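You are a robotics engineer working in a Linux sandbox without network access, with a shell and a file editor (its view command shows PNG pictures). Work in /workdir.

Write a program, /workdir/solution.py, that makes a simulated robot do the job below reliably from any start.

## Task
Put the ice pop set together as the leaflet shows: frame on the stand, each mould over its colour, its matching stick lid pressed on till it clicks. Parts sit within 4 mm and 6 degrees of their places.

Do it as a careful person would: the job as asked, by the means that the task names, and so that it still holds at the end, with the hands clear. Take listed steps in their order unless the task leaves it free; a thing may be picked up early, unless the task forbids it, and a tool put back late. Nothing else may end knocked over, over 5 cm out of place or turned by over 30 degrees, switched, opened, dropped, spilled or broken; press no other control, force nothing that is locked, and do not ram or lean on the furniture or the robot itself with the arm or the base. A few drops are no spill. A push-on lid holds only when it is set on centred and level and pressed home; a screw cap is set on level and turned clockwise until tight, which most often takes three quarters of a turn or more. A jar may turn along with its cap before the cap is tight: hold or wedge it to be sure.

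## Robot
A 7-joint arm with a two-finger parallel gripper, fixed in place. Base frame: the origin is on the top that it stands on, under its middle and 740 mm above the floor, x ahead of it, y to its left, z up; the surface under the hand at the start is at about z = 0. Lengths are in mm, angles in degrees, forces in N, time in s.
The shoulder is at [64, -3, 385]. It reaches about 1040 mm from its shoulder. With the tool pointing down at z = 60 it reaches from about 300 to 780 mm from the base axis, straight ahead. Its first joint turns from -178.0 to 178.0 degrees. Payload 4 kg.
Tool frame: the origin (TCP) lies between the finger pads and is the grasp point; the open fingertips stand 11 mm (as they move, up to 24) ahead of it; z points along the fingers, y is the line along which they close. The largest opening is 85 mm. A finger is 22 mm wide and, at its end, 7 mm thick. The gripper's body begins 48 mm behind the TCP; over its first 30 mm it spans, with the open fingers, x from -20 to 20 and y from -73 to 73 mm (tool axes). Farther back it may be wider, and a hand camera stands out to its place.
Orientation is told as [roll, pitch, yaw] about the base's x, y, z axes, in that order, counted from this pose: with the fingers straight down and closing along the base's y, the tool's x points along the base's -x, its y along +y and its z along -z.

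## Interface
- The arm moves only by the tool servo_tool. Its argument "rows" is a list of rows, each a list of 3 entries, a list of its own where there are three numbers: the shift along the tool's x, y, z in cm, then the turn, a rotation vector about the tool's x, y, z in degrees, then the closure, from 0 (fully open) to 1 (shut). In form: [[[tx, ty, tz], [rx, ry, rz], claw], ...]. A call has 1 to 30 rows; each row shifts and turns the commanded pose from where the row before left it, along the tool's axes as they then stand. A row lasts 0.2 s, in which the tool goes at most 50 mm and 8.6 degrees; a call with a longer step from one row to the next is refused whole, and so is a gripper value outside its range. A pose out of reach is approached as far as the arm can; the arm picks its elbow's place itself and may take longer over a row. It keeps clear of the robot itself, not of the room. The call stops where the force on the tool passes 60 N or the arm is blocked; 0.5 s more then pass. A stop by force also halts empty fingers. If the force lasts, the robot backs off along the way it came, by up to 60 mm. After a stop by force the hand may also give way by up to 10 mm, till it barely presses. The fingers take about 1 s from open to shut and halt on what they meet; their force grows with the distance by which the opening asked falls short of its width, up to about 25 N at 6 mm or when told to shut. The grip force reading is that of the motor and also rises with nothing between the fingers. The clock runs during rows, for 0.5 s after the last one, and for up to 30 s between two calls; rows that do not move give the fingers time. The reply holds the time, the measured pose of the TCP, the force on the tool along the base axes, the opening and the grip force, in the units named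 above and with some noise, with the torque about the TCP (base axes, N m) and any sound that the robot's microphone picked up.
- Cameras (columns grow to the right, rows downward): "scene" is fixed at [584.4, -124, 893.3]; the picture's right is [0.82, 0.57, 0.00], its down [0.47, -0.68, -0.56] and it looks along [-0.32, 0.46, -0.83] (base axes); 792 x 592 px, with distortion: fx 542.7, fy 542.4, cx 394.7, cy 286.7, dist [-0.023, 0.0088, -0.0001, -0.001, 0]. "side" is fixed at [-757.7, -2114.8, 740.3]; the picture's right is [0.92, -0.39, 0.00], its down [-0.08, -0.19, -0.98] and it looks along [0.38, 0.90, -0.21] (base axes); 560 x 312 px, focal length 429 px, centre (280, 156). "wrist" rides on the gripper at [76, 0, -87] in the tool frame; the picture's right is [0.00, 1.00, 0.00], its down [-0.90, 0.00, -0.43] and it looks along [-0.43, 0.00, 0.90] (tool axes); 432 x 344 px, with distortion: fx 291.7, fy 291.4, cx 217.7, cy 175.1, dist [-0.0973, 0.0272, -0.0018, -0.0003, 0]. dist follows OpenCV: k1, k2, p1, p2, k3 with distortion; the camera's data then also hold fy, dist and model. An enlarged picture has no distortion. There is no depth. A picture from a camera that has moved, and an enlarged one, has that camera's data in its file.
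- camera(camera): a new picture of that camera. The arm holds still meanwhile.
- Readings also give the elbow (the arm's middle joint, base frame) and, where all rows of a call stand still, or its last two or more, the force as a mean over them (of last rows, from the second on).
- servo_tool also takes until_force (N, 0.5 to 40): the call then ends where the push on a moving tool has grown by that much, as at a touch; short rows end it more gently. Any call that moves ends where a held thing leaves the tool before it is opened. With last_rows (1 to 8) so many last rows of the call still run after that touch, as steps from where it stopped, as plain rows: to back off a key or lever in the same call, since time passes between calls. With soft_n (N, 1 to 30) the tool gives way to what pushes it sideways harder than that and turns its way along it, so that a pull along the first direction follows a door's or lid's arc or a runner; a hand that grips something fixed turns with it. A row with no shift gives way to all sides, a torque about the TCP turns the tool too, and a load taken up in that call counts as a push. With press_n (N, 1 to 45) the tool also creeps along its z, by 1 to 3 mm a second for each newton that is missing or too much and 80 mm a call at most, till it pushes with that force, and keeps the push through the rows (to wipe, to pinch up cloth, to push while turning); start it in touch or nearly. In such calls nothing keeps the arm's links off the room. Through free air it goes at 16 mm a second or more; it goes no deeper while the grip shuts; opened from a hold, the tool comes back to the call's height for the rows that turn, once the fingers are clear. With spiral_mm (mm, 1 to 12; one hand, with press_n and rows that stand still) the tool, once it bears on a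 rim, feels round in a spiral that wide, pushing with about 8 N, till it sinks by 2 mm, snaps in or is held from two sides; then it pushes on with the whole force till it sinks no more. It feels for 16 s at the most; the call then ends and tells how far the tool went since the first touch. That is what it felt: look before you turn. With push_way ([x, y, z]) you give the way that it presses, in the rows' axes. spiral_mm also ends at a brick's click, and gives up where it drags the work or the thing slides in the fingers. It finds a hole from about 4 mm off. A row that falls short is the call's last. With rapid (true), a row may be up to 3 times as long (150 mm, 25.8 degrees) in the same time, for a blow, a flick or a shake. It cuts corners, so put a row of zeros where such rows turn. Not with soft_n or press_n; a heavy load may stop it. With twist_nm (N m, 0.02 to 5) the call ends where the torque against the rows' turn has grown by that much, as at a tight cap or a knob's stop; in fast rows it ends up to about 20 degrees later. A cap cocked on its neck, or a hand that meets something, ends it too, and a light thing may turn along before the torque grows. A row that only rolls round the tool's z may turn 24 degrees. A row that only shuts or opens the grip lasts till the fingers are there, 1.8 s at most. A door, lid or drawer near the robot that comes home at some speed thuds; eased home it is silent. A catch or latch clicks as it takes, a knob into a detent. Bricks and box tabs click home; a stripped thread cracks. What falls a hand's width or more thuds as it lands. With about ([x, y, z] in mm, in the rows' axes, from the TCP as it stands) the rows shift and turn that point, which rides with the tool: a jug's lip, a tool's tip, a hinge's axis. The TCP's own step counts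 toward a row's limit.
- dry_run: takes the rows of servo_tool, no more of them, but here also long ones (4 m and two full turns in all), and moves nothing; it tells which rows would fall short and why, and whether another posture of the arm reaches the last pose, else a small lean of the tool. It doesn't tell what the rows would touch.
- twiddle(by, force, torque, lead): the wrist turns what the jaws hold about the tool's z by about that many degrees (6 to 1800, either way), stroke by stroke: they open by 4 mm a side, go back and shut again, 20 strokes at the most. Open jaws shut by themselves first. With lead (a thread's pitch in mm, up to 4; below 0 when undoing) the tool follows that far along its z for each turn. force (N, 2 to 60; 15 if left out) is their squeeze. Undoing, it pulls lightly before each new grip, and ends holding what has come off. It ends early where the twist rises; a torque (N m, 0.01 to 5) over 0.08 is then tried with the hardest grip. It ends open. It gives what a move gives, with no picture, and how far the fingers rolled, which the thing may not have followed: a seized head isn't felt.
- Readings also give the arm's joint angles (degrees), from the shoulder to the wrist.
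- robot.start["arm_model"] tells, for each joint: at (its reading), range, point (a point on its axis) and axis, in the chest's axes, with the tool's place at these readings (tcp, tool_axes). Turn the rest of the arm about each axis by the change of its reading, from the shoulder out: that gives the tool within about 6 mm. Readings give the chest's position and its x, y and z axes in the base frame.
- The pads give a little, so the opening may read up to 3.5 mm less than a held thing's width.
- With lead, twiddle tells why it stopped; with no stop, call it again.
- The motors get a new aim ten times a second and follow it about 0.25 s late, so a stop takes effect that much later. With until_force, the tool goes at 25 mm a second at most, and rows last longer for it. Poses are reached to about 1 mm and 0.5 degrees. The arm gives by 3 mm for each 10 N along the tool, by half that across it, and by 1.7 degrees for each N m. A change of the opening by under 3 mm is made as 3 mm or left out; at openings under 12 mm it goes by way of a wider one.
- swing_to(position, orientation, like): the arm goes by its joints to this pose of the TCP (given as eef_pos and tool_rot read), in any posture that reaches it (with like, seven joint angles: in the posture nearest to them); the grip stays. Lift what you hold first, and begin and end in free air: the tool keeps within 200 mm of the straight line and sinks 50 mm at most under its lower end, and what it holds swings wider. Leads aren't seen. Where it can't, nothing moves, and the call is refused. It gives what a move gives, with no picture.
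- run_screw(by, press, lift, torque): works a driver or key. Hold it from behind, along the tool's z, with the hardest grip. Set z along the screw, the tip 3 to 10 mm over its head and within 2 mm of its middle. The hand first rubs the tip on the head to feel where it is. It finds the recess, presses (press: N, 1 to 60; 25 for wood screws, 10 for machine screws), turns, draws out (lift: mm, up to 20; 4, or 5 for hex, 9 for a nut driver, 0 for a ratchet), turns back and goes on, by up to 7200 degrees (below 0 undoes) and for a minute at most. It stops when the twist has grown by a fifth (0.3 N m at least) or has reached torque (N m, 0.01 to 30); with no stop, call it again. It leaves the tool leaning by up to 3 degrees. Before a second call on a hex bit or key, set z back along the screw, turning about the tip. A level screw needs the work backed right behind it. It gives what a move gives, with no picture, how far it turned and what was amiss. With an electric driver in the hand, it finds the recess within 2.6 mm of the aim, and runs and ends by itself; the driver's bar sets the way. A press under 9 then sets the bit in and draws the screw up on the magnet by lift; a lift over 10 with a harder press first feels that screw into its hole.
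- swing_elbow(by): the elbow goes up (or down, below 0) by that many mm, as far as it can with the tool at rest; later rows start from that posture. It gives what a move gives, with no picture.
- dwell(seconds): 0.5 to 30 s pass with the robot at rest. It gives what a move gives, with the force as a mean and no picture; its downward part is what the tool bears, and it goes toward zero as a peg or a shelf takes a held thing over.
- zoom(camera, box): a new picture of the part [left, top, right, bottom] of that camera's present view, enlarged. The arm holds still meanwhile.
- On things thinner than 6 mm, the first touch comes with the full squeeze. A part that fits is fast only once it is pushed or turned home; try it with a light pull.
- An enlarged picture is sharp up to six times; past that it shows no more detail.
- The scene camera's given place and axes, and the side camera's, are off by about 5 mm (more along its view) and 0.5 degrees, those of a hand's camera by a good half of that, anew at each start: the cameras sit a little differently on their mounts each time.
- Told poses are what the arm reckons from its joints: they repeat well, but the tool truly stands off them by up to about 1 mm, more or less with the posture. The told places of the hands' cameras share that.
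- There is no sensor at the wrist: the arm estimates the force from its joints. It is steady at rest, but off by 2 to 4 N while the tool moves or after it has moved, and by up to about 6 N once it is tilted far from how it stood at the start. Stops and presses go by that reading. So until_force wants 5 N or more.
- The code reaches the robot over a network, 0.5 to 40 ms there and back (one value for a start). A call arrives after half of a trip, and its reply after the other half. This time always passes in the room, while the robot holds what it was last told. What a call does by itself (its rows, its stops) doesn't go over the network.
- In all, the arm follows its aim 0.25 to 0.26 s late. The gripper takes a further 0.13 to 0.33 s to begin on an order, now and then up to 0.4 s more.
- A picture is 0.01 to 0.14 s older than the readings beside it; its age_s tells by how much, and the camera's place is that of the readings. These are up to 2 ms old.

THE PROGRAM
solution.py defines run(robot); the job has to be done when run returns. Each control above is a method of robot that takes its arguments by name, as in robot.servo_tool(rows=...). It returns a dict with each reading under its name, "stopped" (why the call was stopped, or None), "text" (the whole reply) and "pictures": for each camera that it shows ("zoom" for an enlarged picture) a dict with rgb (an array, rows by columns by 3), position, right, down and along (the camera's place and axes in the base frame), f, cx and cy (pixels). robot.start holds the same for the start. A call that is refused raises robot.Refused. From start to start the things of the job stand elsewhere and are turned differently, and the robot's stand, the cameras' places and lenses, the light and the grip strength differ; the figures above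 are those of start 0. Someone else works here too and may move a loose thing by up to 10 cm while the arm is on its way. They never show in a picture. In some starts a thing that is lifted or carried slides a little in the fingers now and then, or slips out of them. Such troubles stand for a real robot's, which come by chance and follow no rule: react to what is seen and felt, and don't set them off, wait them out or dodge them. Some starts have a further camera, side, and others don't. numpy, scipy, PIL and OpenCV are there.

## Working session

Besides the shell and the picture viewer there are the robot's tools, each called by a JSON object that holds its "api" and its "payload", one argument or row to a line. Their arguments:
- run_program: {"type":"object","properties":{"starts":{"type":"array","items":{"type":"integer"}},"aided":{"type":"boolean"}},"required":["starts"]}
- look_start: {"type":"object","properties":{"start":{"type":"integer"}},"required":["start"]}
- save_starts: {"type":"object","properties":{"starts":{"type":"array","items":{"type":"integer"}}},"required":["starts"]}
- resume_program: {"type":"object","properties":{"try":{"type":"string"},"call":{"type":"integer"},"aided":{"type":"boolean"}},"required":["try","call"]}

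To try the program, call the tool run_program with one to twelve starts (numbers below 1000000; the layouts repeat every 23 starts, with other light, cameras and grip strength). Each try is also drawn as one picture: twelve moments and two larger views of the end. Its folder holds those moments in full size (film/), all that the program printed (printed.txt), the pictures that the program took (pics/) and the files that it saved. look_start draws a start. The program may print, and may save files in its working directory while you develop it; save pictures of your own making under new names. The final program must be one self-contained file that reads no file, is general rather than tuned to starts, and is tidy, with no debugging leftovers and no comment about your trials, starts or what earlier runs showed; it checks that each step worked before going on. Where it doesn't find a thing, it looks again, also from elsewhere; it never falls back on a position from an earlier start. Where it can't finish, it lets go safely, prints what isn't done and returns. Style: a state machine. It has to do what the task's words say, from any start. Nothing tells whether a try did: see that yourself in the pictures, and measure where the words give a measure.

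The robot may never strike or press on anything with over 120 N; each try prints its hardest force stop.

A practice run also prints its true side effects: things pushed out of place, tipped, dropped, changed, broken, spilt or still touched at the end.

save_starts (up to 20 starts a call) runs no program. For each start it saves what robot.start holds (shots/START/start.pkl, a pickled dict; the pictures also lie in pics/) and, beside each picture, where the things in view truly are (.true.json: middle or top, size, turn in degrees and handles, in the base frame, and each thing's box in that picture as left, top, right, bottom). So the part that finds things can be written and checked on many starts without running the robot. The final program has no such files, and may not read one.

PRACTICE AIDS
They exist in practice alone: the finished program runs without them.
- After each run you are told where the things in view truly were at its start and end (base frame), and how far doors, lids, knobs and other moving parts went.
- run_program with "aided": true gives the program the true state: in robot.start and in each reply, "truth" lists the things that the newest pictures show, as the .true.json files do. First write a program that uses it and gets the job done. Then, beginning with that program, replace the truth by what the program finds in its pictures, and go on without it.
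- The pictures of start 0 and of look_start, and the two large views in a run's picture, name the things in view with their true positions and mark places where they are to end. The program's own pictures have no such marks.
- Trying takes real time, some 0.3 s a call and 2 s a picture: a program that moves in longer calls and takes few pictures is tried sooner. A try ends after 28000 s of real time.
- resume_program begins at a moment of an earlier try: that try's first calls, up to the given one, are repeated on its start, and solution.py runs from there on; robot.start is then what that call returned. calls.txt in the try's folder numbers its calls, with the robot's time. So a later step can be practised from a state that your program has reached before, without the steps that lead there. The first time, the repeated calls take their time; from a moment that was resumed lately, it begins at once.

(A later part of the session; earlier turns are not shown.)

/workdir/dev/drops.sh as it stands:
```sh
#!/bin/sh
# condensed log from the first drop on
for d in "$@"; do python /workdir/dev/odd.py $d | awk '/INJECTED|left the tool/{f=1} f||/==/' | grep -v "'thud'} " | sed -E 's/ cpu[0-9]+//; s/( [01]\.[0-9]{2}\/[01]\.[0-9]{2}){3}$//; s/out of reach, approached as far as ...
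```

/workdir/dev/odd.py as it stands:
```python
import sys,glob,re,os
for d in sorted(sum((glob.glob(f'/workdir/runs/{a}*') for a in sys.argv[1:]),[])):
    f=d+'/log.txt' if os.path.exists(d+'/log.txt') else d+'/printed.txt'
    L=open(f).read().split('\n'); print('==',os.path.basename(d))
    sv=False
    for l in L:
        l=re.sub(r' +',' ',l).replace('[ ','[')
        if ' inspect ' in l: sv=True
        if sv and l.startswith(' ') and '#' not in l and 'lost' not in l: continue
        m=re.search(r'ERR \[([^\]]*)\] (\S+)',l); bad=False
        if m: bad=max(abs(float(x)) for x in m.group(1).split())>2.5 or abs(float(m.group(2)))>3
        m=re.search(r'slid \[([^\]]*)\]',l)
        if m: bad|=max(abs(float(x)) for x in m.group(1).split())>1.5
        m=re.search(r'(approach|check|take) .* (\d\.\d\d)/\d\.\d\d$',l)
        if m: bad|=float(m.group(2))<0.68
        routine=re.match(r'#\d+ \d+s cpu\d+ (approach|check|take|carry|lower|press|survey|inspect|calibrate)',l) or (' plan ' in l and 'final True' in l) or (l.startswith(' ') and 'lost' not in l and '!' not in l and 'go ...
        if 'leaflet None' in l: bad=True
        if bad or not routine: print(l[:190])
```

{"api": "run_program", "payload": {
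  "starts": [0,4,5,10,11,14],
  "aided": true
}}

```text
start 0: the program ran to its end; ended at 684 s after 637 calls; force stops 0; side effects: none; picture: runs/016_start0/film.png
truly, at the start (base frame, mm): white frame middle [455.0, 320.0, 34.0], turned -90.0 degrees; red pop mould middle [327.0, 703.0, 57.0], turned -78.0 degrees; orange pop mould middle [235.0, 512.0, 57.0], turned 136.0 degrees; yellow pop mould middle [415.0, 614.0, 57.0], turned 114.0 degrees; green pop mould middle [448.0, 789.0, 11.0], turned -9.0 degrees; blue pop mould middle [481.0, 707.0, 57.0], turned -123.0 degrees; purple pop mould middle [263.0, 709.0, 57.0], turned -65.0 degrees; red stick lid middle [295.0, 0.0, 66.0], turned -90.0 degrees; orange stick lid middle [445.0, 85.0, 66.0], turned -90.0 degrees; yellow stick lid middle [370.0, 85.0, 66.0], turned -90.0 degrees; green stick lid middle [445.0, 0.0, 66.0], turned -90.0 degrees; blue stick lid middle [295.0, 85.0, 66.0], turned -90.0 degrees; purple stick lid middle [370.0, 0.0, 66.0], turned -90.0 degrees; steel stand middle [275.0, 320.0, 43.0], turned -90.0 degrees; grey prep board middle [350.0, 320.0, 36.0], turned -90.0 degrees; leaflet middle [644.0, 332.0, 133.0], turned -91.0 degrees
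truly, at the end (base frame, mm): white frame middle [275.0, 320.0, 72.0], turned -90.0 degrees; red pop mould middle [310.0, 388.0, 65.0], turned -90.0 degrees; orange pop mould middle [311.0, 319.0, 65.0], turned 90.0 degrees; yellow pop mould middle [311.0, 253.0, 65.0], turned 90.0 degrees; green pop mould middle [239.0, 389.0, 65.0], turned -91.0 degrees; blue pop mould middle [240.0, 320.0, 65.0], turned -90.0 degrees; purple pop mould middle [238.0, 253.0, 65.0], turned 90.0 degrees; red stick lid middle [310.0, 388.0, 94.0], turned -90.0 degrees; orange stick lid middle [311.0, 319.0, 94.0], turned -90.0 degrees; yellow stick lid middle [311.0, 253.0, 94.0], turned -91.0 degrees; green stick lid middle [239.0, 389.0, 94.0], turned 89.0 degrees; blue stick lid middle [240.0, 320.0, 94.0], turned -91.0 degrees; purple stick lid middle [238.0, 253.0, 94.0], turned -90.0 degrees; steel stand middle [275.0, 320.0, 43.0], turned -90.0 degrees; grey prep board middle [350.0, 320.0, 36.0], turned -90.0 degrees; leaflet middle [644.0, 332.0, 133.0], turned -91.0 degrees
The ice pop set is put together.

start 4: the program ran to its end; ended at 701 s after 627 calls; force stops 0; side effects: none; picture: runs/016_start4/film.png
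truly, at the start (base frame, mm): white frame middle [455.0, 320.0, 34.0], turned -90.0 degrees; red pop mould middle [495.0, 581.0, 57.0], turned 102.0 degrees; orange pop mould middle [252.0, 543.0, 57.0], turned 88.0 degrees; yellow pop mould middle [506.0, 647.0, 57.0], turned 100.0 degrees; green pop mould middle [384.0, 689.0, 57.0], turned 23.0 degrees; blue pop mould middle [466.0, 699.0, 57.0], turned -174.0 degrees; purple pop mould middle [219.0, 599.0, 57.0], turned 166.0 degrees; red stick lid middle [295.0, 0.0, 66.0], turned -90.0 degrees; orange stick lid middle [445.0, 85.0, 66.0], turned -90.0 degrees; yellow stick lid middle [370.0, 85.0, 66.0], turned -90.0 degrees; green stick lid middle [445.0, 0.0, 66.0], turned -90.0 degrees; blue stick lid middle [295.0, 85.0, 66.0], turned -90.0 degrees; purple stick lid middle [370.0, 0.0, 66.0], turned -90.0 degrees; leaflet middle [654.0, 337.0, 133.0], turned -91.0 degrees; grey prep board middle [350.0, 320.0, 36.0], turned -90.0 degrees
truly, at the end (base frame, mm): white frame middle [276.0, 321.0, 72.0], turned -90.0 degrees; red pop mould middle [312.0, 388.0, 65.0], turned -90.0 degrees; orange pop mould middle [312.0, 321.0, 65.0], turned -91.0 degrees; yellow pop mould middle [311.0, 252.0, 65.0], turned -90.0 degrees; green pop mould middle [408.0, 570.0, 32.0], turned -1.0 degrees; blue pop mould middle [240.0, 321.0, 65.0], turned 90.0 degrees; purple pop mould middle [240.0, 252.0, 65.0], turned 90.0 degrees; red stick lid middle [312.0, 388.0, 94.0], turned -90.0 degrees; orange stick lid middle [312.0, 321.0, 94.0], turned -90.0 degrees; yellow stick lid middle [311.0, 252.0, 94.0], turned -90.0 degrees; green stick lid middle [445.0, 0.0, 66.0], turned -90.0 degrees; blue stick lid middle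 [240.0, 321.0, 94.0], turned -90.0 degrees; purple stick lid middle [240.0, 252.0, 94.0], turned -90.0 degrees; steel stand middle [275.0, 320.0, 43.0], turned -90.0 degrees; grey prep board middle [350.0, 320.0, 36.0], turned -90.0 degrees; leaflet middle [654.0, 337.0, 133.0], turned -91.0 degrees
Not done: green mould, green lid

start 5: the program ran to its end; ended at 648 s after 553 calls; force stops 0; side effects: none; picture: runs/016_start5/film.png
truly, at the start (base frame, mm): white frame middle [455.0, 220.0, 34.0], turned -90.0 degrees; red pop mould middle [306.0, 590.0, 57.0], turned 127.0 degrees; orange pop mould middle [215.0, 435.0, 57.0], turned -158.0 degrees; yellow pop mould middle [445.0, 621.0, 57.0], turned 80.0 degrees; green pop mould middle [518.0, 502.0, 57.0], turned -166.0 degrees; blue pop mould middle [372.0, 591.0, 57.0], turned -166.0 degrees; purple pop mould middle [227.0, 513.0, 57.0], turned 2.0 degrees; red stick lid middle [295.0, -100.0, 66.0], turned -90.0 degrees; orange stick lid middle [445.0, -15.0, 66.0], turned -90.0 degrees; yellow stick lid middle [370.0, -15.0, 66.0], turned -90.0 degrees; green stick lid middle [445.0, -100.0, 66.0], turned -90.0 degrees; blue stick lid middle [295.0, -15.0, 66.0], turned -90.0 degrees; purple stick lid middle [370.0, -100.0, 66.0], turned -90.0 degrees; steel stand middle [275.0, 220.0, 43.0], turned -90.0 degrees; grey prep board middle [350.0, 220.0, 36.0], turned -90.0 degrees
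truly, at the end (base frame, mm): white frame middle [276.0, 221.0, 72.0], turned -90.0 degrees; red pop mould middle [311.0, 289.0, 65.0], turned -89.0 degrees; orange pop mould middle [313.0, 222.0, 65.0], turned -90.0 degrees; yellow pop mould middle [313.0, 154.0, 65.0], turned 90.0 degrees; green pop mould middle [241.0, 290.0, 65.0], turned -90.0 degrees; blue pop mould middle [240.0, 220.0, 65.0], turned -90.0 degrees; purple pop mould middle [241.0, 153.0, 65.0], turned 90.0 degrees; red stick lid middle [311.0, 289.0, 94.0], turned 91.0 degrees; orange stick lid middle [313.0, 222.0, 94.0], turned -90.0 degrees; yellow stick lid middle [313.0, 154.0, 94.0], turned 90.0 degrees; green stick lid middle [241.0, 290.0, 94.0], turned 90.0 degrees; blue stick lid middle [240.0, 220.0, 94.0], turned -90.0 degrees; purple stick lid middle [241.0, 153.0, 94.0], turned 90.0 degrees; steel stand middle [275.0, 220.0, 43.0], turned -90.0 degrees; grey prep board middle [350.0, 220.0, 36.0], turned -90.0 degrees; leaflet middle [659.0, 181.0, 133.0], turned -88.0 degrees
The ice pop set is put together.

start 10: the program ran to its end; ended at 503 s after 454 calls; force stops 0; side effects: none; picture: runs/016_start10/film.png
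truly, at the start (base frame, mm): white frame middle [455.0, 320.0, 34.0], turned -90.0 degrees; red pop mould middle [481.0, 580.0, 57.0], turned -97.0 degrees; orange pop mould middle [227.0, 550.0, 57.0], turned -20.0 degrees; yellow pop mould middle [333.0, 636.0, 57.0], turned 108.0 degrees; green pop mould middle [427.0, 790.0, 11.0], turned -169.0 degrees; blue pop mould middle [591.0, 647.0, 11.0], turned 82.0 degrees; purple pop mould middle [226.0, 697.0, 57.0], turned -44.0 degrees; red stick lid middle [295.0, 0.0, 66.0], turned -90.0 degrees; orange stick lid middle [445.0, 85.0, 66.0], turned -90.0 degrees; yellow stick lid middle [370.0, 85.0, 66.0], turned -90.0 degrees; green stick lid middle [445.0, 0.0, 66.0], turned -90.0 degrees; blue stick lid middle [295.0, 85.0, 66.0], turned -90.0 degrees; purple stick lid middle [370.0, 0.0, 66.0], turned -90.0 degrees; steel stand middle [275.0, 320.0, 43.0], turned -90.0 degrees; grey prep board middle [350.0, 320.0, 36.0], turned -90.0 degrees; leaflet middle [660.0, 321.0, 133.0], turned -90.0 degrees
truly, at the end (base frame, mm): white frame middle [275.0, 321.0, 72.0], turned -90.0 degrees; red pop mould middle [311.0, 390.0, 65.0], turned -90.0 degrees; orange pop mould middle [312.0, 322.0, 65.0], turned -90.0 degrees; yellow pop mould middle [312.0, 253.0, 65.0], turned 90.0 degrees; green pop mould middle [240.0, 389.0, 65.0], turned 90.0 degrees; blue pop mould middle [239.0, 320.0, 65.0], turned 90.0 degrees; purple pop mould middle [240.0, 254.0, 65.0], turned -90.0 degrees; red stick lid middle [311.0, 390.0, 94.0], turned -89.0 degrees; orange stick lid middle [312.0, 322.0, 94.0], turned -90.0 degrees; yellow stick lid middle [312.0, 253.0, 94.0], turned -89.0 degrees; green stick lid middle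 [240.0, 389.0, 94.0], turned 90.0 degrees; blue stick lid middle [239.0, 320.0, 94.0], turned -89.0 degrees; purple stick lid middle [240.0, 254.0, 94.0], turned -90.0 degrees; steel stand middle [275.0, 320.0, 43.0], turned -90.0 degrees; grey prep board middle [350.0, 320.0, 36.0], turned -90.0 degrees; leaflet middle [660.0, 321.0, 133.0], turned -90.0 degrees
The ice pop set is put together.

start 11: the program ran to its end; ended at 536 s after 501 calls; force stops 0; side effects: none; picture: runs/016_start11/film.png
truly, at the start (base frame, mm): white frame middle [405.0, 270.0, 34.0], turned -90.0 degrees; red pop mould middle [371.0, 673.0, 57.0], turned -167.0 degrees; orange pop mould middle [218.0, 439.0, 57.0], turned 162.0 degrees; yellow pop mould middle [295.0, 545.0, 57.0], turned -125.0 degrees; green pop mould middle [278.0, 677.0, 57.0], turned 148.0 degrees; blue pop mould middle [443.0, 607.0, 57.0], turned -25.0 degrees; purple pop mould middle [162.0, 598.0, 57.0], turned 89.0 degrees; red stick lid middle [245.0, -50.0, 66.0], turned -90.0 degrees; orange stick lid middle [395.0, 35.0, 66.0], turned -90.0 degrees; yellow stick lid middle [320.0, 35.0, 66.0], turned -90.0 degrees; green stick lid middle [395.0, -50.0, 66.0], turned -90.0 degrees; blue stick lid middle [245.0, 35.0, 66.0], turned -90.0 degrees; purple stick lid middle [320.0, -50.0, 66.0], turned -90.0 degrees; steel stand middle [225.0, 270.0, 43.0], turned -90.0 degrees; grey prep board middle [300.0, 270.0, 36.0], turned -90.0 degrees
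truly, at the end (base frame, mm): white frame middle [225.0, 271.0, 72.0], turned -90.0 degrees; red pop mould middle [261.0, 339.0, 65.0], turned -89.0 degrees; orange pop mould middle [261.0, 271.0, 65.0], turned -90.0 degrees; yellow pop mould middle [261.0, 203.0, 65.0], turned -90.0 degrees; green pop mould middle [190.0, 339.0, 65.0], turned 90.0 degrees; blue pop mould middle [190.0, 269.0, 65.0], turned -90.0 degrees; purple pop mould middle [189.0, 202.0, 65.0], turned 90.0 degrees; red stick lid middle [261.0, 339.0, 94.0], turned 91.0 degrees; orange stick lid middle [261.0, 271.0, 94.0], turned -89.0 degrees; yellow stick lid middle [261.0, 203.0, 94.0], turned -89.0 degrees; green stick lid middle [190.0, 339.0, 94.0], turned 90.0 degrees; blue stick lid middle [190.0, 269.0, 94.0], turned -90.0 degrees; purple stick lid middle [189.0, 202.0, 94.0], turned 91.0 degrees; steel stand middle [225.0, 270.0, 43.0], turned -90.0 degrees; grey prep board middle [300.0, 270.0, 36.0], turned -90.0 degrees; leaflet middle [605.0, 294.0, 133.0], turned -89.0 degrees
The ice pop set is put together.

start 14: the program ran to its end; ended at 775 s after 624 calls; force stops 0; side effects: none; picture: runs/016_start14/film.png
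truly, at the start (base frame, mm): white frame middle [455.0, 320.0, 34.0], turned -90.0 degrees; red pop mould middle [407.0, 613.0, 57.0], turned 91.0 degrees; orange pop mould middle [232.0, 572.0, 57.0], turned 11.0 degrees; yellow pop mould middle [432.0, 677.0, 57.0], turned -178.0 degrees; green pop mould middle [496.0, 708.0, 57.0], turned -177.0 degrees; blue pop mould middle [328.0, 707.0, 57.0], turned -87.0 degrees; purple pop mould middle [253.0, 482.0, 57.0], turned 16.0 degrees; red stick lid middle [295.0, 0.0, 66.0], turned -90.0 degrees; orange stick lid middle [445.0, 85.0, 66.0], turned -90.0 degrees; yellow stick lid middle [370.0, 85.0, 66.0], turned -90.0 degrees; green stick lid middle [445.0, 0.0, 66.0], turned -90.0 degrees; blue stick lid middle [295.0, 85.0, 66.0], turned -90.0 degrees; purple stick lid middle [370.0, 0.0, 66.0], turned -90.0 degrees; steel stand middle [275.0, 320.0, 43.0], turned -90.0 degrees; grey prep board middle [350.0, 320.0, 36.0], turned -90.0 degrees; leaflet middle [650.0, 353.0, 133.0], turned -90.0 degrees
truly, at the end (base frame, mm): white frame middle [274.0, 320.0, 72.0], turned -90.0 degrees; red pop mould middle [310.0, 389.0, 65.0], turned 90.0 degrees; orange pop mould middle [311.0, 321.0, 65.0], turned 90.0 degrees; yellow pop mould middle [378.0, 274.0, 30.0], turned 1.0 degrees; green pop mould middle [239.0, 389.0, 65.0], turned 90.0 degrees; blue pop mould middle [238.0, 321.0, 65.0], turned -90.0 degrees; purple pop mould middle [239.0, 253.0, 65.0], turned 90.0 degrees; red stick lid middle [310.0, 389.0, 94.0], turned -90.0 degrees; orange stick lid middle [311.0, 321.0, 94.0], turned -90.0 degrees; yellow stick lid middle [370.0, 85.0, 66.0], turned -90.0 degrees; green stick lid middle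 [239.0, 389.0, 94.0], turned 90.0 degrees; blue stick lid middle [238.0, 321.0, 94.0], turned -90.0 degrees; purple stick lid middle [239.0, 253.0, 94.0], turned -90.0 degrees; steel stand middle [275.0, 320.0, 43.0], turned -90.0 degrees; grey prep board middle [350.0, 320.0, 36.0], turned -90.0 degrees; leaflet middle [650.0, 353.0, 133.0], turned -90.0 degrees
Not done: yellow mould, yellow lid
```

```bash
cd /workdir; ls runs | tail -20; N=60 dev/drops.sh 016_start4 016_start14 | cut -c1-220
```

```text
012_start7
013_start6
014_start12
014_start16
014_start2
014_start3
014_start6
014_start7
015_start12
015_start16
015_start2
015_start3
015_start6
015_start7
016_start0
016_start10
016_start11
016_start14
016_start4
016_start5
== 016_start4
carry: INJECTED drop of frame at row 4 of 8
#63 choose frame [373.7 333.3 56.3] y82.0 t18.0 ERR [-0.3 0.3 -0.7] -0.0 tilt 18
#72 take w12.1 bias [0. 0. 0. 0. 0. 0.] 0.56/0.35
carry: INJECTED drop of yellow mould at row 12 of 18
#108 choose yellow mould [398. 375.5 30.5] y-168.6 t96.1 ERR [-0. 0.5 -0.5] -0.6 tilt 97
#109 plan yellow mould w42 lean60 open51 c125 final False [425. 440. 14.]
 #127 ! twisted [-13.6, 87.4, -56.3, 110.7, 25.4, -8.5, 70.5] [466.1, -107.1, 409.1]
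carry: INJECTED drop of orange mould at row 5 of 10
#174 choose orange mould [315.5 319. 77.1] y-0.4 t88.9 ERR [0.5 0. 0.1] 0.6 tilt 89
#175 plan orange mould w44 lean105 open66 c200 final False [425. 483. 24.]
#189 carry slid [0.8 0.7 3.5 -0.1 -1.8 0. ] [426.1 439.5 76.4] y0.1 t87.1 ERR [0.1 -0.5 -1.6] 0.1 tilt 89 0.70/1.00 0.00/0.38
#194 plan orange mould w44 lean40 open66 c75 final False [425. 440. 14.]
#208 carry slid [2.7 0. 0.2 -0.2 -2.2 0.1] [425.2 439.9 111.8] y29.9 t2.5 ERR [0.2 -0.1 -1.2] -0.1 tilt 1 0.95/0.77 0.95/0.77
carry: INJECTED drop of red mould at row 1 of 10
#257 choose red mould [404.6 617.2 34.7] y-149.3 t81.1 ERR [-0.4 0.2 -0.3] -0.3 tilt 82
#258 plan red mould w44 lean105 open66 c212 final False [522. 419. 24.]
#266 take w45.6 bias [0. 0. -0. 0. 0. 0.] 0.66/0.65
#271 carry slid [-1.7 -0.7 2. 0. 0. 0. ] [484.8 439.7 78.9] y-119.7 t88.8 ERR [0.8 -0.3 -1.1] 0.3 tilt 90 0.78/0.63 0.37/1.00
#276 plan red mould w44 lean50 open66 c83 final False [425. 440. 14.]
#285 take w43.7 bias [0. 0. -0. 0. 0. 0.] 0.67/0.92
carry: INJECTED drop of purple mould at row 12 of 15
 #340 gone {'yellow mould'}
#340 choose purple mould [251.2 291.2 108.2] y100.2 t0.2 ERR [0.2 0.2 -0.8] 0.2 tilt 0
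 #346 ! twisted [-31.4, 60.1, -83.8, 133.3, 75.4, 46.2, 3.3] [362.9, -198.0, 599.9]
#354 choose yellow mould [310.7 251.5 64.1] y-89.9 t0.1 ERR [-0.3 0.5 -0.9] 0.1 tilt 0
carry: INJECTED drop of blue mould at row 12 of 20
#397 choose blue mould [231.2 495.7 34.8] y82.5 t89.0 ERR [0.2 -0.3 -0.2] 1.5 tilt 89
#398 plan blue mould w24 lean75 open46 c66 final False [425. 440. 14.]
 #415 ! twisted [-23.0, 100.9, -66.0, 110.6, 60.9, -3.9, 47.9] [437.9, -170.0, 311.2]
carry: INJECTED drop of green mould at row 4 of 15
#463 choose green mould [407.3 569.8 31.2] y-1.3 t88.9 ERR [-0.7 -0.2 -0.8] -0.3 tilt 89
plan: no way to move the green mould was found
#475 choose green mould [407.7 569.9 31.5] y-1.5 t88.5 ERR [-0.3 -0.1 -0.5] -0.5 tilt 89
plan: no way to move the green mould was found
#487 choose green mould [407.8 569.7 31. ] y-1.2 t88.9 ERR [-0.2 -0.3 -1. ] -0.2 tilt 89
plan: no way to move the green mould was found
#499 choose green mould [407.4 569.9 31.4] y-1.7 t88.2 ERR [-0.6 -0.1 -0.6] -0.7 tilt 89
plan: no way to move the green mould was found
 green mould lost
Not done: green mould, green lid
dry 48s
== 016_start14
carry: INJECTED drop of frame at row 3 of 8
#63 choose frame [379.4 328.7 60. ] y90.0 t26.4 ERR [0.4 -0.3 0. ] 0.0 tilt 27
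carry: INJECTED drop of yellow mould at row 11 of 18
#108 choose yellow mould [382.1 272.1 30. ] y-2.9 t89.0 ERR [1.1 0.1 0. ] 0.1 tilt 89
#109 plan yellow mould w44 lean90 open58 c206 final False [425. 482. 24.]
take: the jaws did not close on the yellow mould
#131 choose yellow mould [382.2 272.3 29.2] y-1.6 t89.3 ERR [1.2 -0.7 -0.8] 0.4 tilt 89
#132 plan yellow mould w44 lean90 open53 c242 final False [404. 476. 24.]
take: the jaws did not close on the yellow mould
#155 choose yellow mould [382. 272.3 29.7] y-1.6 t88.4 ERR [1. -0.7 -0.3] 0.4 tilt 89
#156 plan yellow mould w42 lean90 open56 c220 final False [425. 482. 24.]
take: the jaws did not close on the yellow mould
#178 choose yellow mould [380.9 272.2 29.8] y-0.7 t87.5 ERR [-0.1 -0.8 -0.2] 1.3 tilt 89
#179 plan yellow mould w43 lean75 open57 c247 final False [425. 482. 24.]
take: the jaws did not close on the yellow mould
#201 choose yellow mould [380.7 272.4 29. ] y-2.4 t90.1 ERR [0.7 -0.6 -1. ] -0.4 tilt 89
#202 plan yellow mould w44 lean90 open58 c256 final False [425. 482. 24.]
take: the jaws did not close on the yellow mould
#224 choose yellow mould [380.7 272.9 29.3] y-1.8 t89.7 ERR [0.7 -0.1 -0.7] 0.2 tilt 89
#225 plan yellow mould w43 lean90 open52 c265 final False [404. 476. 24.]
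take: the jaws did not close on the yellow mould
#248 choose yellow mould [379.7 273.2 30.3] y-1.9 t88.0 ERR [0.7 0.2 0.3] 0.1 tilt 89
#249 plan yellow mould w43 lean90 open52 c268 final False [425. 482. 24.]
take: the jaws did not close on the yellow mould
#271 choose yellow mould [380. 273.4 29.5] y-1.3 t87.9 ERR [1. -0.6 -0.5] 0.7 tilt 89
#272 plan yellow mould w42 lean105 open56 c302 final False [425. 482. 24.]
take: the jaws did not close on the yellow mould
#294 choose yellow mould [378.5 273.5 29.4] y1.0 t87.9 ERR [0.5 -0.5 -0.6] -0.0 tilt 89
#295 plan yellow mould w44 lean90 open53 c302 final False [404. 476. 24.]
take: the jaws did not close on the yellow mould
carry: INJECTED drop of orange mould at row 4 of 16
#330 choose orange mould [188.1 513.3 25. ] y-66.7 t89.0 ERR [0.1 0.3 0. ] 0.3 tilt 89
#331 plan orange mould w44 lean60 open66 c81 final False [425. 439. 14.]
#345 carry slid [1.8 -0.1 1. 0.3 -1.8 -0.5] [425.2 440.5 110.2] y-150.0 t1.9 ERR [-0.8 0.5 -1.8] 0.0 tilt 1 0.80/0.91 0.24/1.00
carry: INJECTED drop of purple mould at row 6 of 14
#413 choose purple mould [260.8 379.6 108.2] y52.2 t0.2 ERR [0.8 0.6 -0.8] 1.2 tilt 0
carry: INJECTED drop of green mould at row 13 of 18
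#475 choose green mould [240.6 486.8 56.6] y135.1 t0.1 ERR [0.6 -0.2 -0.4] 1.1 tilt 0
 yellow mould lost
Not done: yellow mould, yellow lid
dry 79s
```

```bash
cd /workdir; wc -l src/*; cat src/50_plan.py
```

```text
  154 src/00_head.py
  183 src/10_shapes.py
  360 src/20_vision.py
  199 src/30_arm.py
  169 src/40_world.py
  215 src/50_plan.py
  445 src/60_job.py
 1725 total

# ------------------------------------------------------------------------------------ planning

HOVER = 45.0            # the hand stops this far above a grip to look again
RELEASE_GAP = 9         # by this much the jaws open to let go
SKEWS = [skew for angle in (-12, 12, -24, 24) for skew in ((angle, 0), (0, angle))]
OVERSHOOT = 6.0         # how far below its target a part is lowered if it touches nothing


@dataclasses.dataclass(eq=False)
class Grip:
    """T is the tool's pose in the part's axes; firm grips are fit for the last step of a part."""
    T: np.ndarray
    width: int
    cost: float
    firm: bool


@dataclasses.dataclass
class Move:
    """One carry: take with the tool at pick, jaws first at opening; go along legs; set the part down at target."""
    grip: Grip
    pick: np.ndarray
    opening: int
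    legs: list
    target: np.ndarray
    final: bool
    cost: float


@functools.cache
def grips(shape):
    """All grips on a shape, with the tool leaning about the line along which the jaws close."""
    found = []
    leans = (0, 8, 16, 24, 32, 40, 50, 60, 75, 90, 105, 120, 135, 145, 160, 180) if shape is not FRAME else (0, 8, 16)
    for (width, cost, hold), lean, depth in itertools.product(shape.holds, leans, (11.5, 9, 6.5, 4, 1.5)):
        for side, flip in itertools.product({lean, -lean}, (0, 180)):
            T = hold @ turn(z=flip) @ turn(y=side) @ pose(TOOL_DOWN) @ shift(z=depth - fingertip(width))
            if min(clearance(apply(T, hand_skin(width + 6)), shape.boxes, 2),
                   clearance(apply(inverse(T), shape.skin), finger_boxes(width + 6), 2)) > 1.2:
                firm = cost < 15 and lean <= 32 and depth > 5
                found.append(Grip(T, width, cost + 0.6 * min(lean, 60) + 0.1 * lean + 2.5 * (11.5 - depth), firm))
    return sorted(found, key=lambda grip: grip.cost)


def route(A, B, skin, obstacles, margin=14.0):
    """The lowest way from A to B, as three legs (up, across, down), or None."""
    heights = sorted((A[2, 3], B[2, 3]))
    for height in [heights[0], *np.arange(heights[0] + 16, heights[1], 24), *np.arange(heights[1], 520, 16)]:
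        top_a, top_b = (lifted(T, max(0.0, height - T[2, 3])) for T in (A, B))
        if min(clearance(apply(T, skin), obstacles, margin) for T in (top_a, top_b)) < margin:
            continue
        way = swing(top_a, top_b, 16, 4)
        spans = [np.linalg.norm(wrist_of(T)) for T in [top_a, *way]]
        if max(spans) > 731:
            return None
        if min(spans) > 246 and clearance(np.vstack([apply(T, skin) for T in way]), obstacles, margin) >= margin:
            legs = [(A, top_a, glide), (top_a, top_b, swing), (top_b, B, glide)]
            return [path(start, end, 40) for start, end, path in legs if max(gap(start, end)) > 0.05]
    return None


def loaded_skin(shape, grip_pose, width):
    return np.vstack([hand_skin(width), apply(inverse(grip_pose), shape.skin)])


def admissible(T):
    """Whether the tool points downwards, with its jaws more or less level."""
    return T[2, 2] < -0.25 and abs(T[2, 1]) < 0.6


class Planner:
    """Finds the next carry for one part."""

    def __init__(self, world, part):
        self.world, self.part = world, part
        self.obstacles = world.obstacles(part)
        self.loose = [box for other in world.parts if other is not part and other.colour for box in other.boxes()]
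        self.goals = [(0, world.goal(part) @ turn(z=angle)) for angle in (0, 180)]
        self.rise = part.shape.entry + 25

    def effort(self, T, width, opening, rise):
        """The cost of coming down from rise to T and working the jaws there; infinite if it cannot be done."""
        if not admissible(T):
            return math.inf
        cost = strain(T) + strain(lifted(T, rise)) + 0.5 * max(0.0, angle_between(T[:3, 2], -UP) - 50)
        if cost == math.inf:
            return cost
        points = np.vstack([apply(T, hand_skin(width))]
                           + [apply(lifted(T, z), hand_skin(opening)) for z in (0, 12, 28, 50, rise)])
        if clearance(points, self.obstacles, 2) < 1.5:
            return math.inf
        return cost + 3 * (8 - clearance(points, self.loose, 8))

    def room(self, T, opening):
        """How far the fingers keep from the part itself as they come down to T."""
        skin = apply(self.part.T, self.part.shape.skin)
        passing = np.vstack([apply(inverse(lifted(T, z)), skin) for z in (3, 10, 18, 28)])
        return clearance(passing, finger_boxes(opening), 4)

    def picks(self, skews):
        """The ways to take the part: cost, grip, tool pose and opening.

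        A skew swivels or rolls the tool against the grip; closing the jaws then turns the part by as much.
        """
        found = []
        for grip, (swivel, roll) in itertools.product(grips(self.part.shape), skews):
            if len(found) >= 60:
                break
            T = self.part.T @ grip.T
            touch = apply(T, (0, 0, 15))
            T = shift(*touch) @ turn(*(swivel * UP + roll * unit(np.cross(UP, T[:3, 1])))) @ shift(*-touch) @ T
            failures = sum(np.less(gap(T, failed), (15, 20)).all() for failed in self.part.failed_picks)
            if failures > 1 or not admissible(T):
                continue
            for spare, penalty in ((22, 0), (14, 5), (36, 8), (9, 14), (6, 30)):
                opening = min(84, grip.width + spare)
                cost = self.effort(T, grip.width, opening, 90)
                if cost < math.inf and (room := self.room(T, opening)) > 1:
                    cost += grip.cost + penalty + abs(swivel) + 2 * abs(roll) + 40 * failures + 8 * (4 - room)
                    found.append((cost, grip, T, opening))
                    break
        return found

    def placing(self, grip, target):
        return self.effort(target @ grip.T, grip.width, grip.width + RELEASE_GAP, self.rise)

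    def best(self, picks, targets, final):
        """The cheapest move with one of the picks to one of the targets, which come with their costs."""
        best = None
        pairs = sorted(itertools.product(picks, targets), key=lambda pair: pair[0][0] + pair[1][0])
        for (cost, grip, pick, opening), (extra, target) in pairs:
            if best is not None and cost + extra > best.cost - 8:
                break
            cost += extra + self.placing(grip, target)
            if cost < (math.inf if best is None else best.cost):
                skin = loaded_skin(self.part.shape, grip.T, grip.width)
                legs = route(pick, lifted(target @ grip.T, self.rise - 12), skin, self.obstacles)
                if legs is not None:
                    best = Move(grip, pick, opening, legs, target, final, cost)
        return best

    def spots(self):
        """Free places on the board, with their costs."""
        board, found = self.world.board, []
        things = [box for box in self.obstacles if box.corners()[:, 2].max() > BOARD_TOP + 1]
        for x, y in itertools.product(range(-135, 136, 15), range(-360, 361, 15)):
            point = apply(board, (x, y, BOARD_TOP))
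            room = clearance(point[None] + (0, 0, 6), things, 75)
            if room > 38:
                away = abs(np.linalg.norm(point[:2] - SHOULDER[:2]) - 500)
                found.append((75 - room + 0.04 * away + 0.02 * np.linalg.norm(point - self.part.middle()), point))
        distinct = []
        for cost, point in sorted(found, key=lambda spot: spot[0]):
            if all(np.linalg.norm(point - other) > 50 for _, other in distinct):
                distinct.append((cost, point))
        return distinct[:5]

    def set_downs(self, rest):
        """Poses in which the part can be left on the board in a steady attitude, with their costs."""
        shape, found = self.part.shape, []
        corners = apply(rest, np.vstack(shape.pieces))
        base = shift(*-(corners.min(axis=0) + corners.max(axis=0))[:2] / 2, -corners[:, 2].min()) @ rest
        for (cost, point), yaw in itertools.product(self.spots, range(0, 360, 30)):
            T = shift(*point) @ turn(z=yaw + heading(self.world.board[:3, 0])) @ base
            if clearance(apply(lifted(T, 6), shape.skin), self.obstacles, 5) > 3:
                found.append((cost, T))
        return found

    def upright(self):
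        """Poses in which the part can be left standing for a firm grip, with their costs.

        A lid stands crosswise on its mould, with its stick inside, or any way round in its hole in the holder.
        """
        if self.part.shape is LID:
            found = [(0, T @ turn(z=angle) @ shift(z=PLUG_DEPTH)) for _, T in self.goals for angle in range(45, 136, 15)]
            home = self.part.home
            in_holder = home is not None and home[2, 2] > 0.99
            return found + ([(15, home @ turn(z=angle)) for angle in range(0, 360, 20)] if in_holder else [])
        plain = [grip for grip in grips(self.part.shape) if grip.cost == 0]
        return [(cost, T) for cost, T in self.set_downs(np.eye(4))
                if any(self.effort(T @ grip.T, grip.width, grip.width + 22, 90) < 15 for grip in plain)]

    def lying(self, rest):
        """Poses in which the part can be left lying, with the cost of standing it upright from there."""
        targets, righting, found = self.set_downs(rest), [], []
        for grip in grips(self.part.shape) if targets else ():
            if apply(targets[0][1] @ grip.T, hand_skin(grip.width))[:, 2].min() > BOARD_TOP:
                costs = (extra + self.placing(grip, T) for extra, T in self.upright)
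                righting.append((grip.cost + next(filter(math.isfinite, costs), math.inf), grip))
        for extra, T in targets:
            least = math.inf
            for cost, grip in righting:
                if cost < least:
                    least = min(least, cost + self.effort(T @ grip.T, grip.width, grip.width + 22, 90))
            if least < math.inf:
                found += [(extra + least, T), (extra + least, T @ turn(z=180))]
        return found

    def onwards(self, picks):
        """A move to the part's place or, failing that, one that stands it upright."""
        move = self.best([pick for pick in picks if pick[1].firm], self.goals, True)
        return move if move or self.part.shape is FRAME else self.best(picks, self.upright, False)

    def laid_down(self, picks):
        """A move that lays the part on its side where it can be taken onwards."""
        rests = [rest for rest in self.part.shape.rests if picks and abs(rest[2, 2]) < 0.9]
        return self.best(picks, [target for rest in rests for target in self.lying(rest)], False)

    def next_move(self):
        picks = self.picks([(0, 0)])
        return self.onwards(picks) or self.laid_down(picks) or self.laid_down(self.picks(SKEWS))
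```

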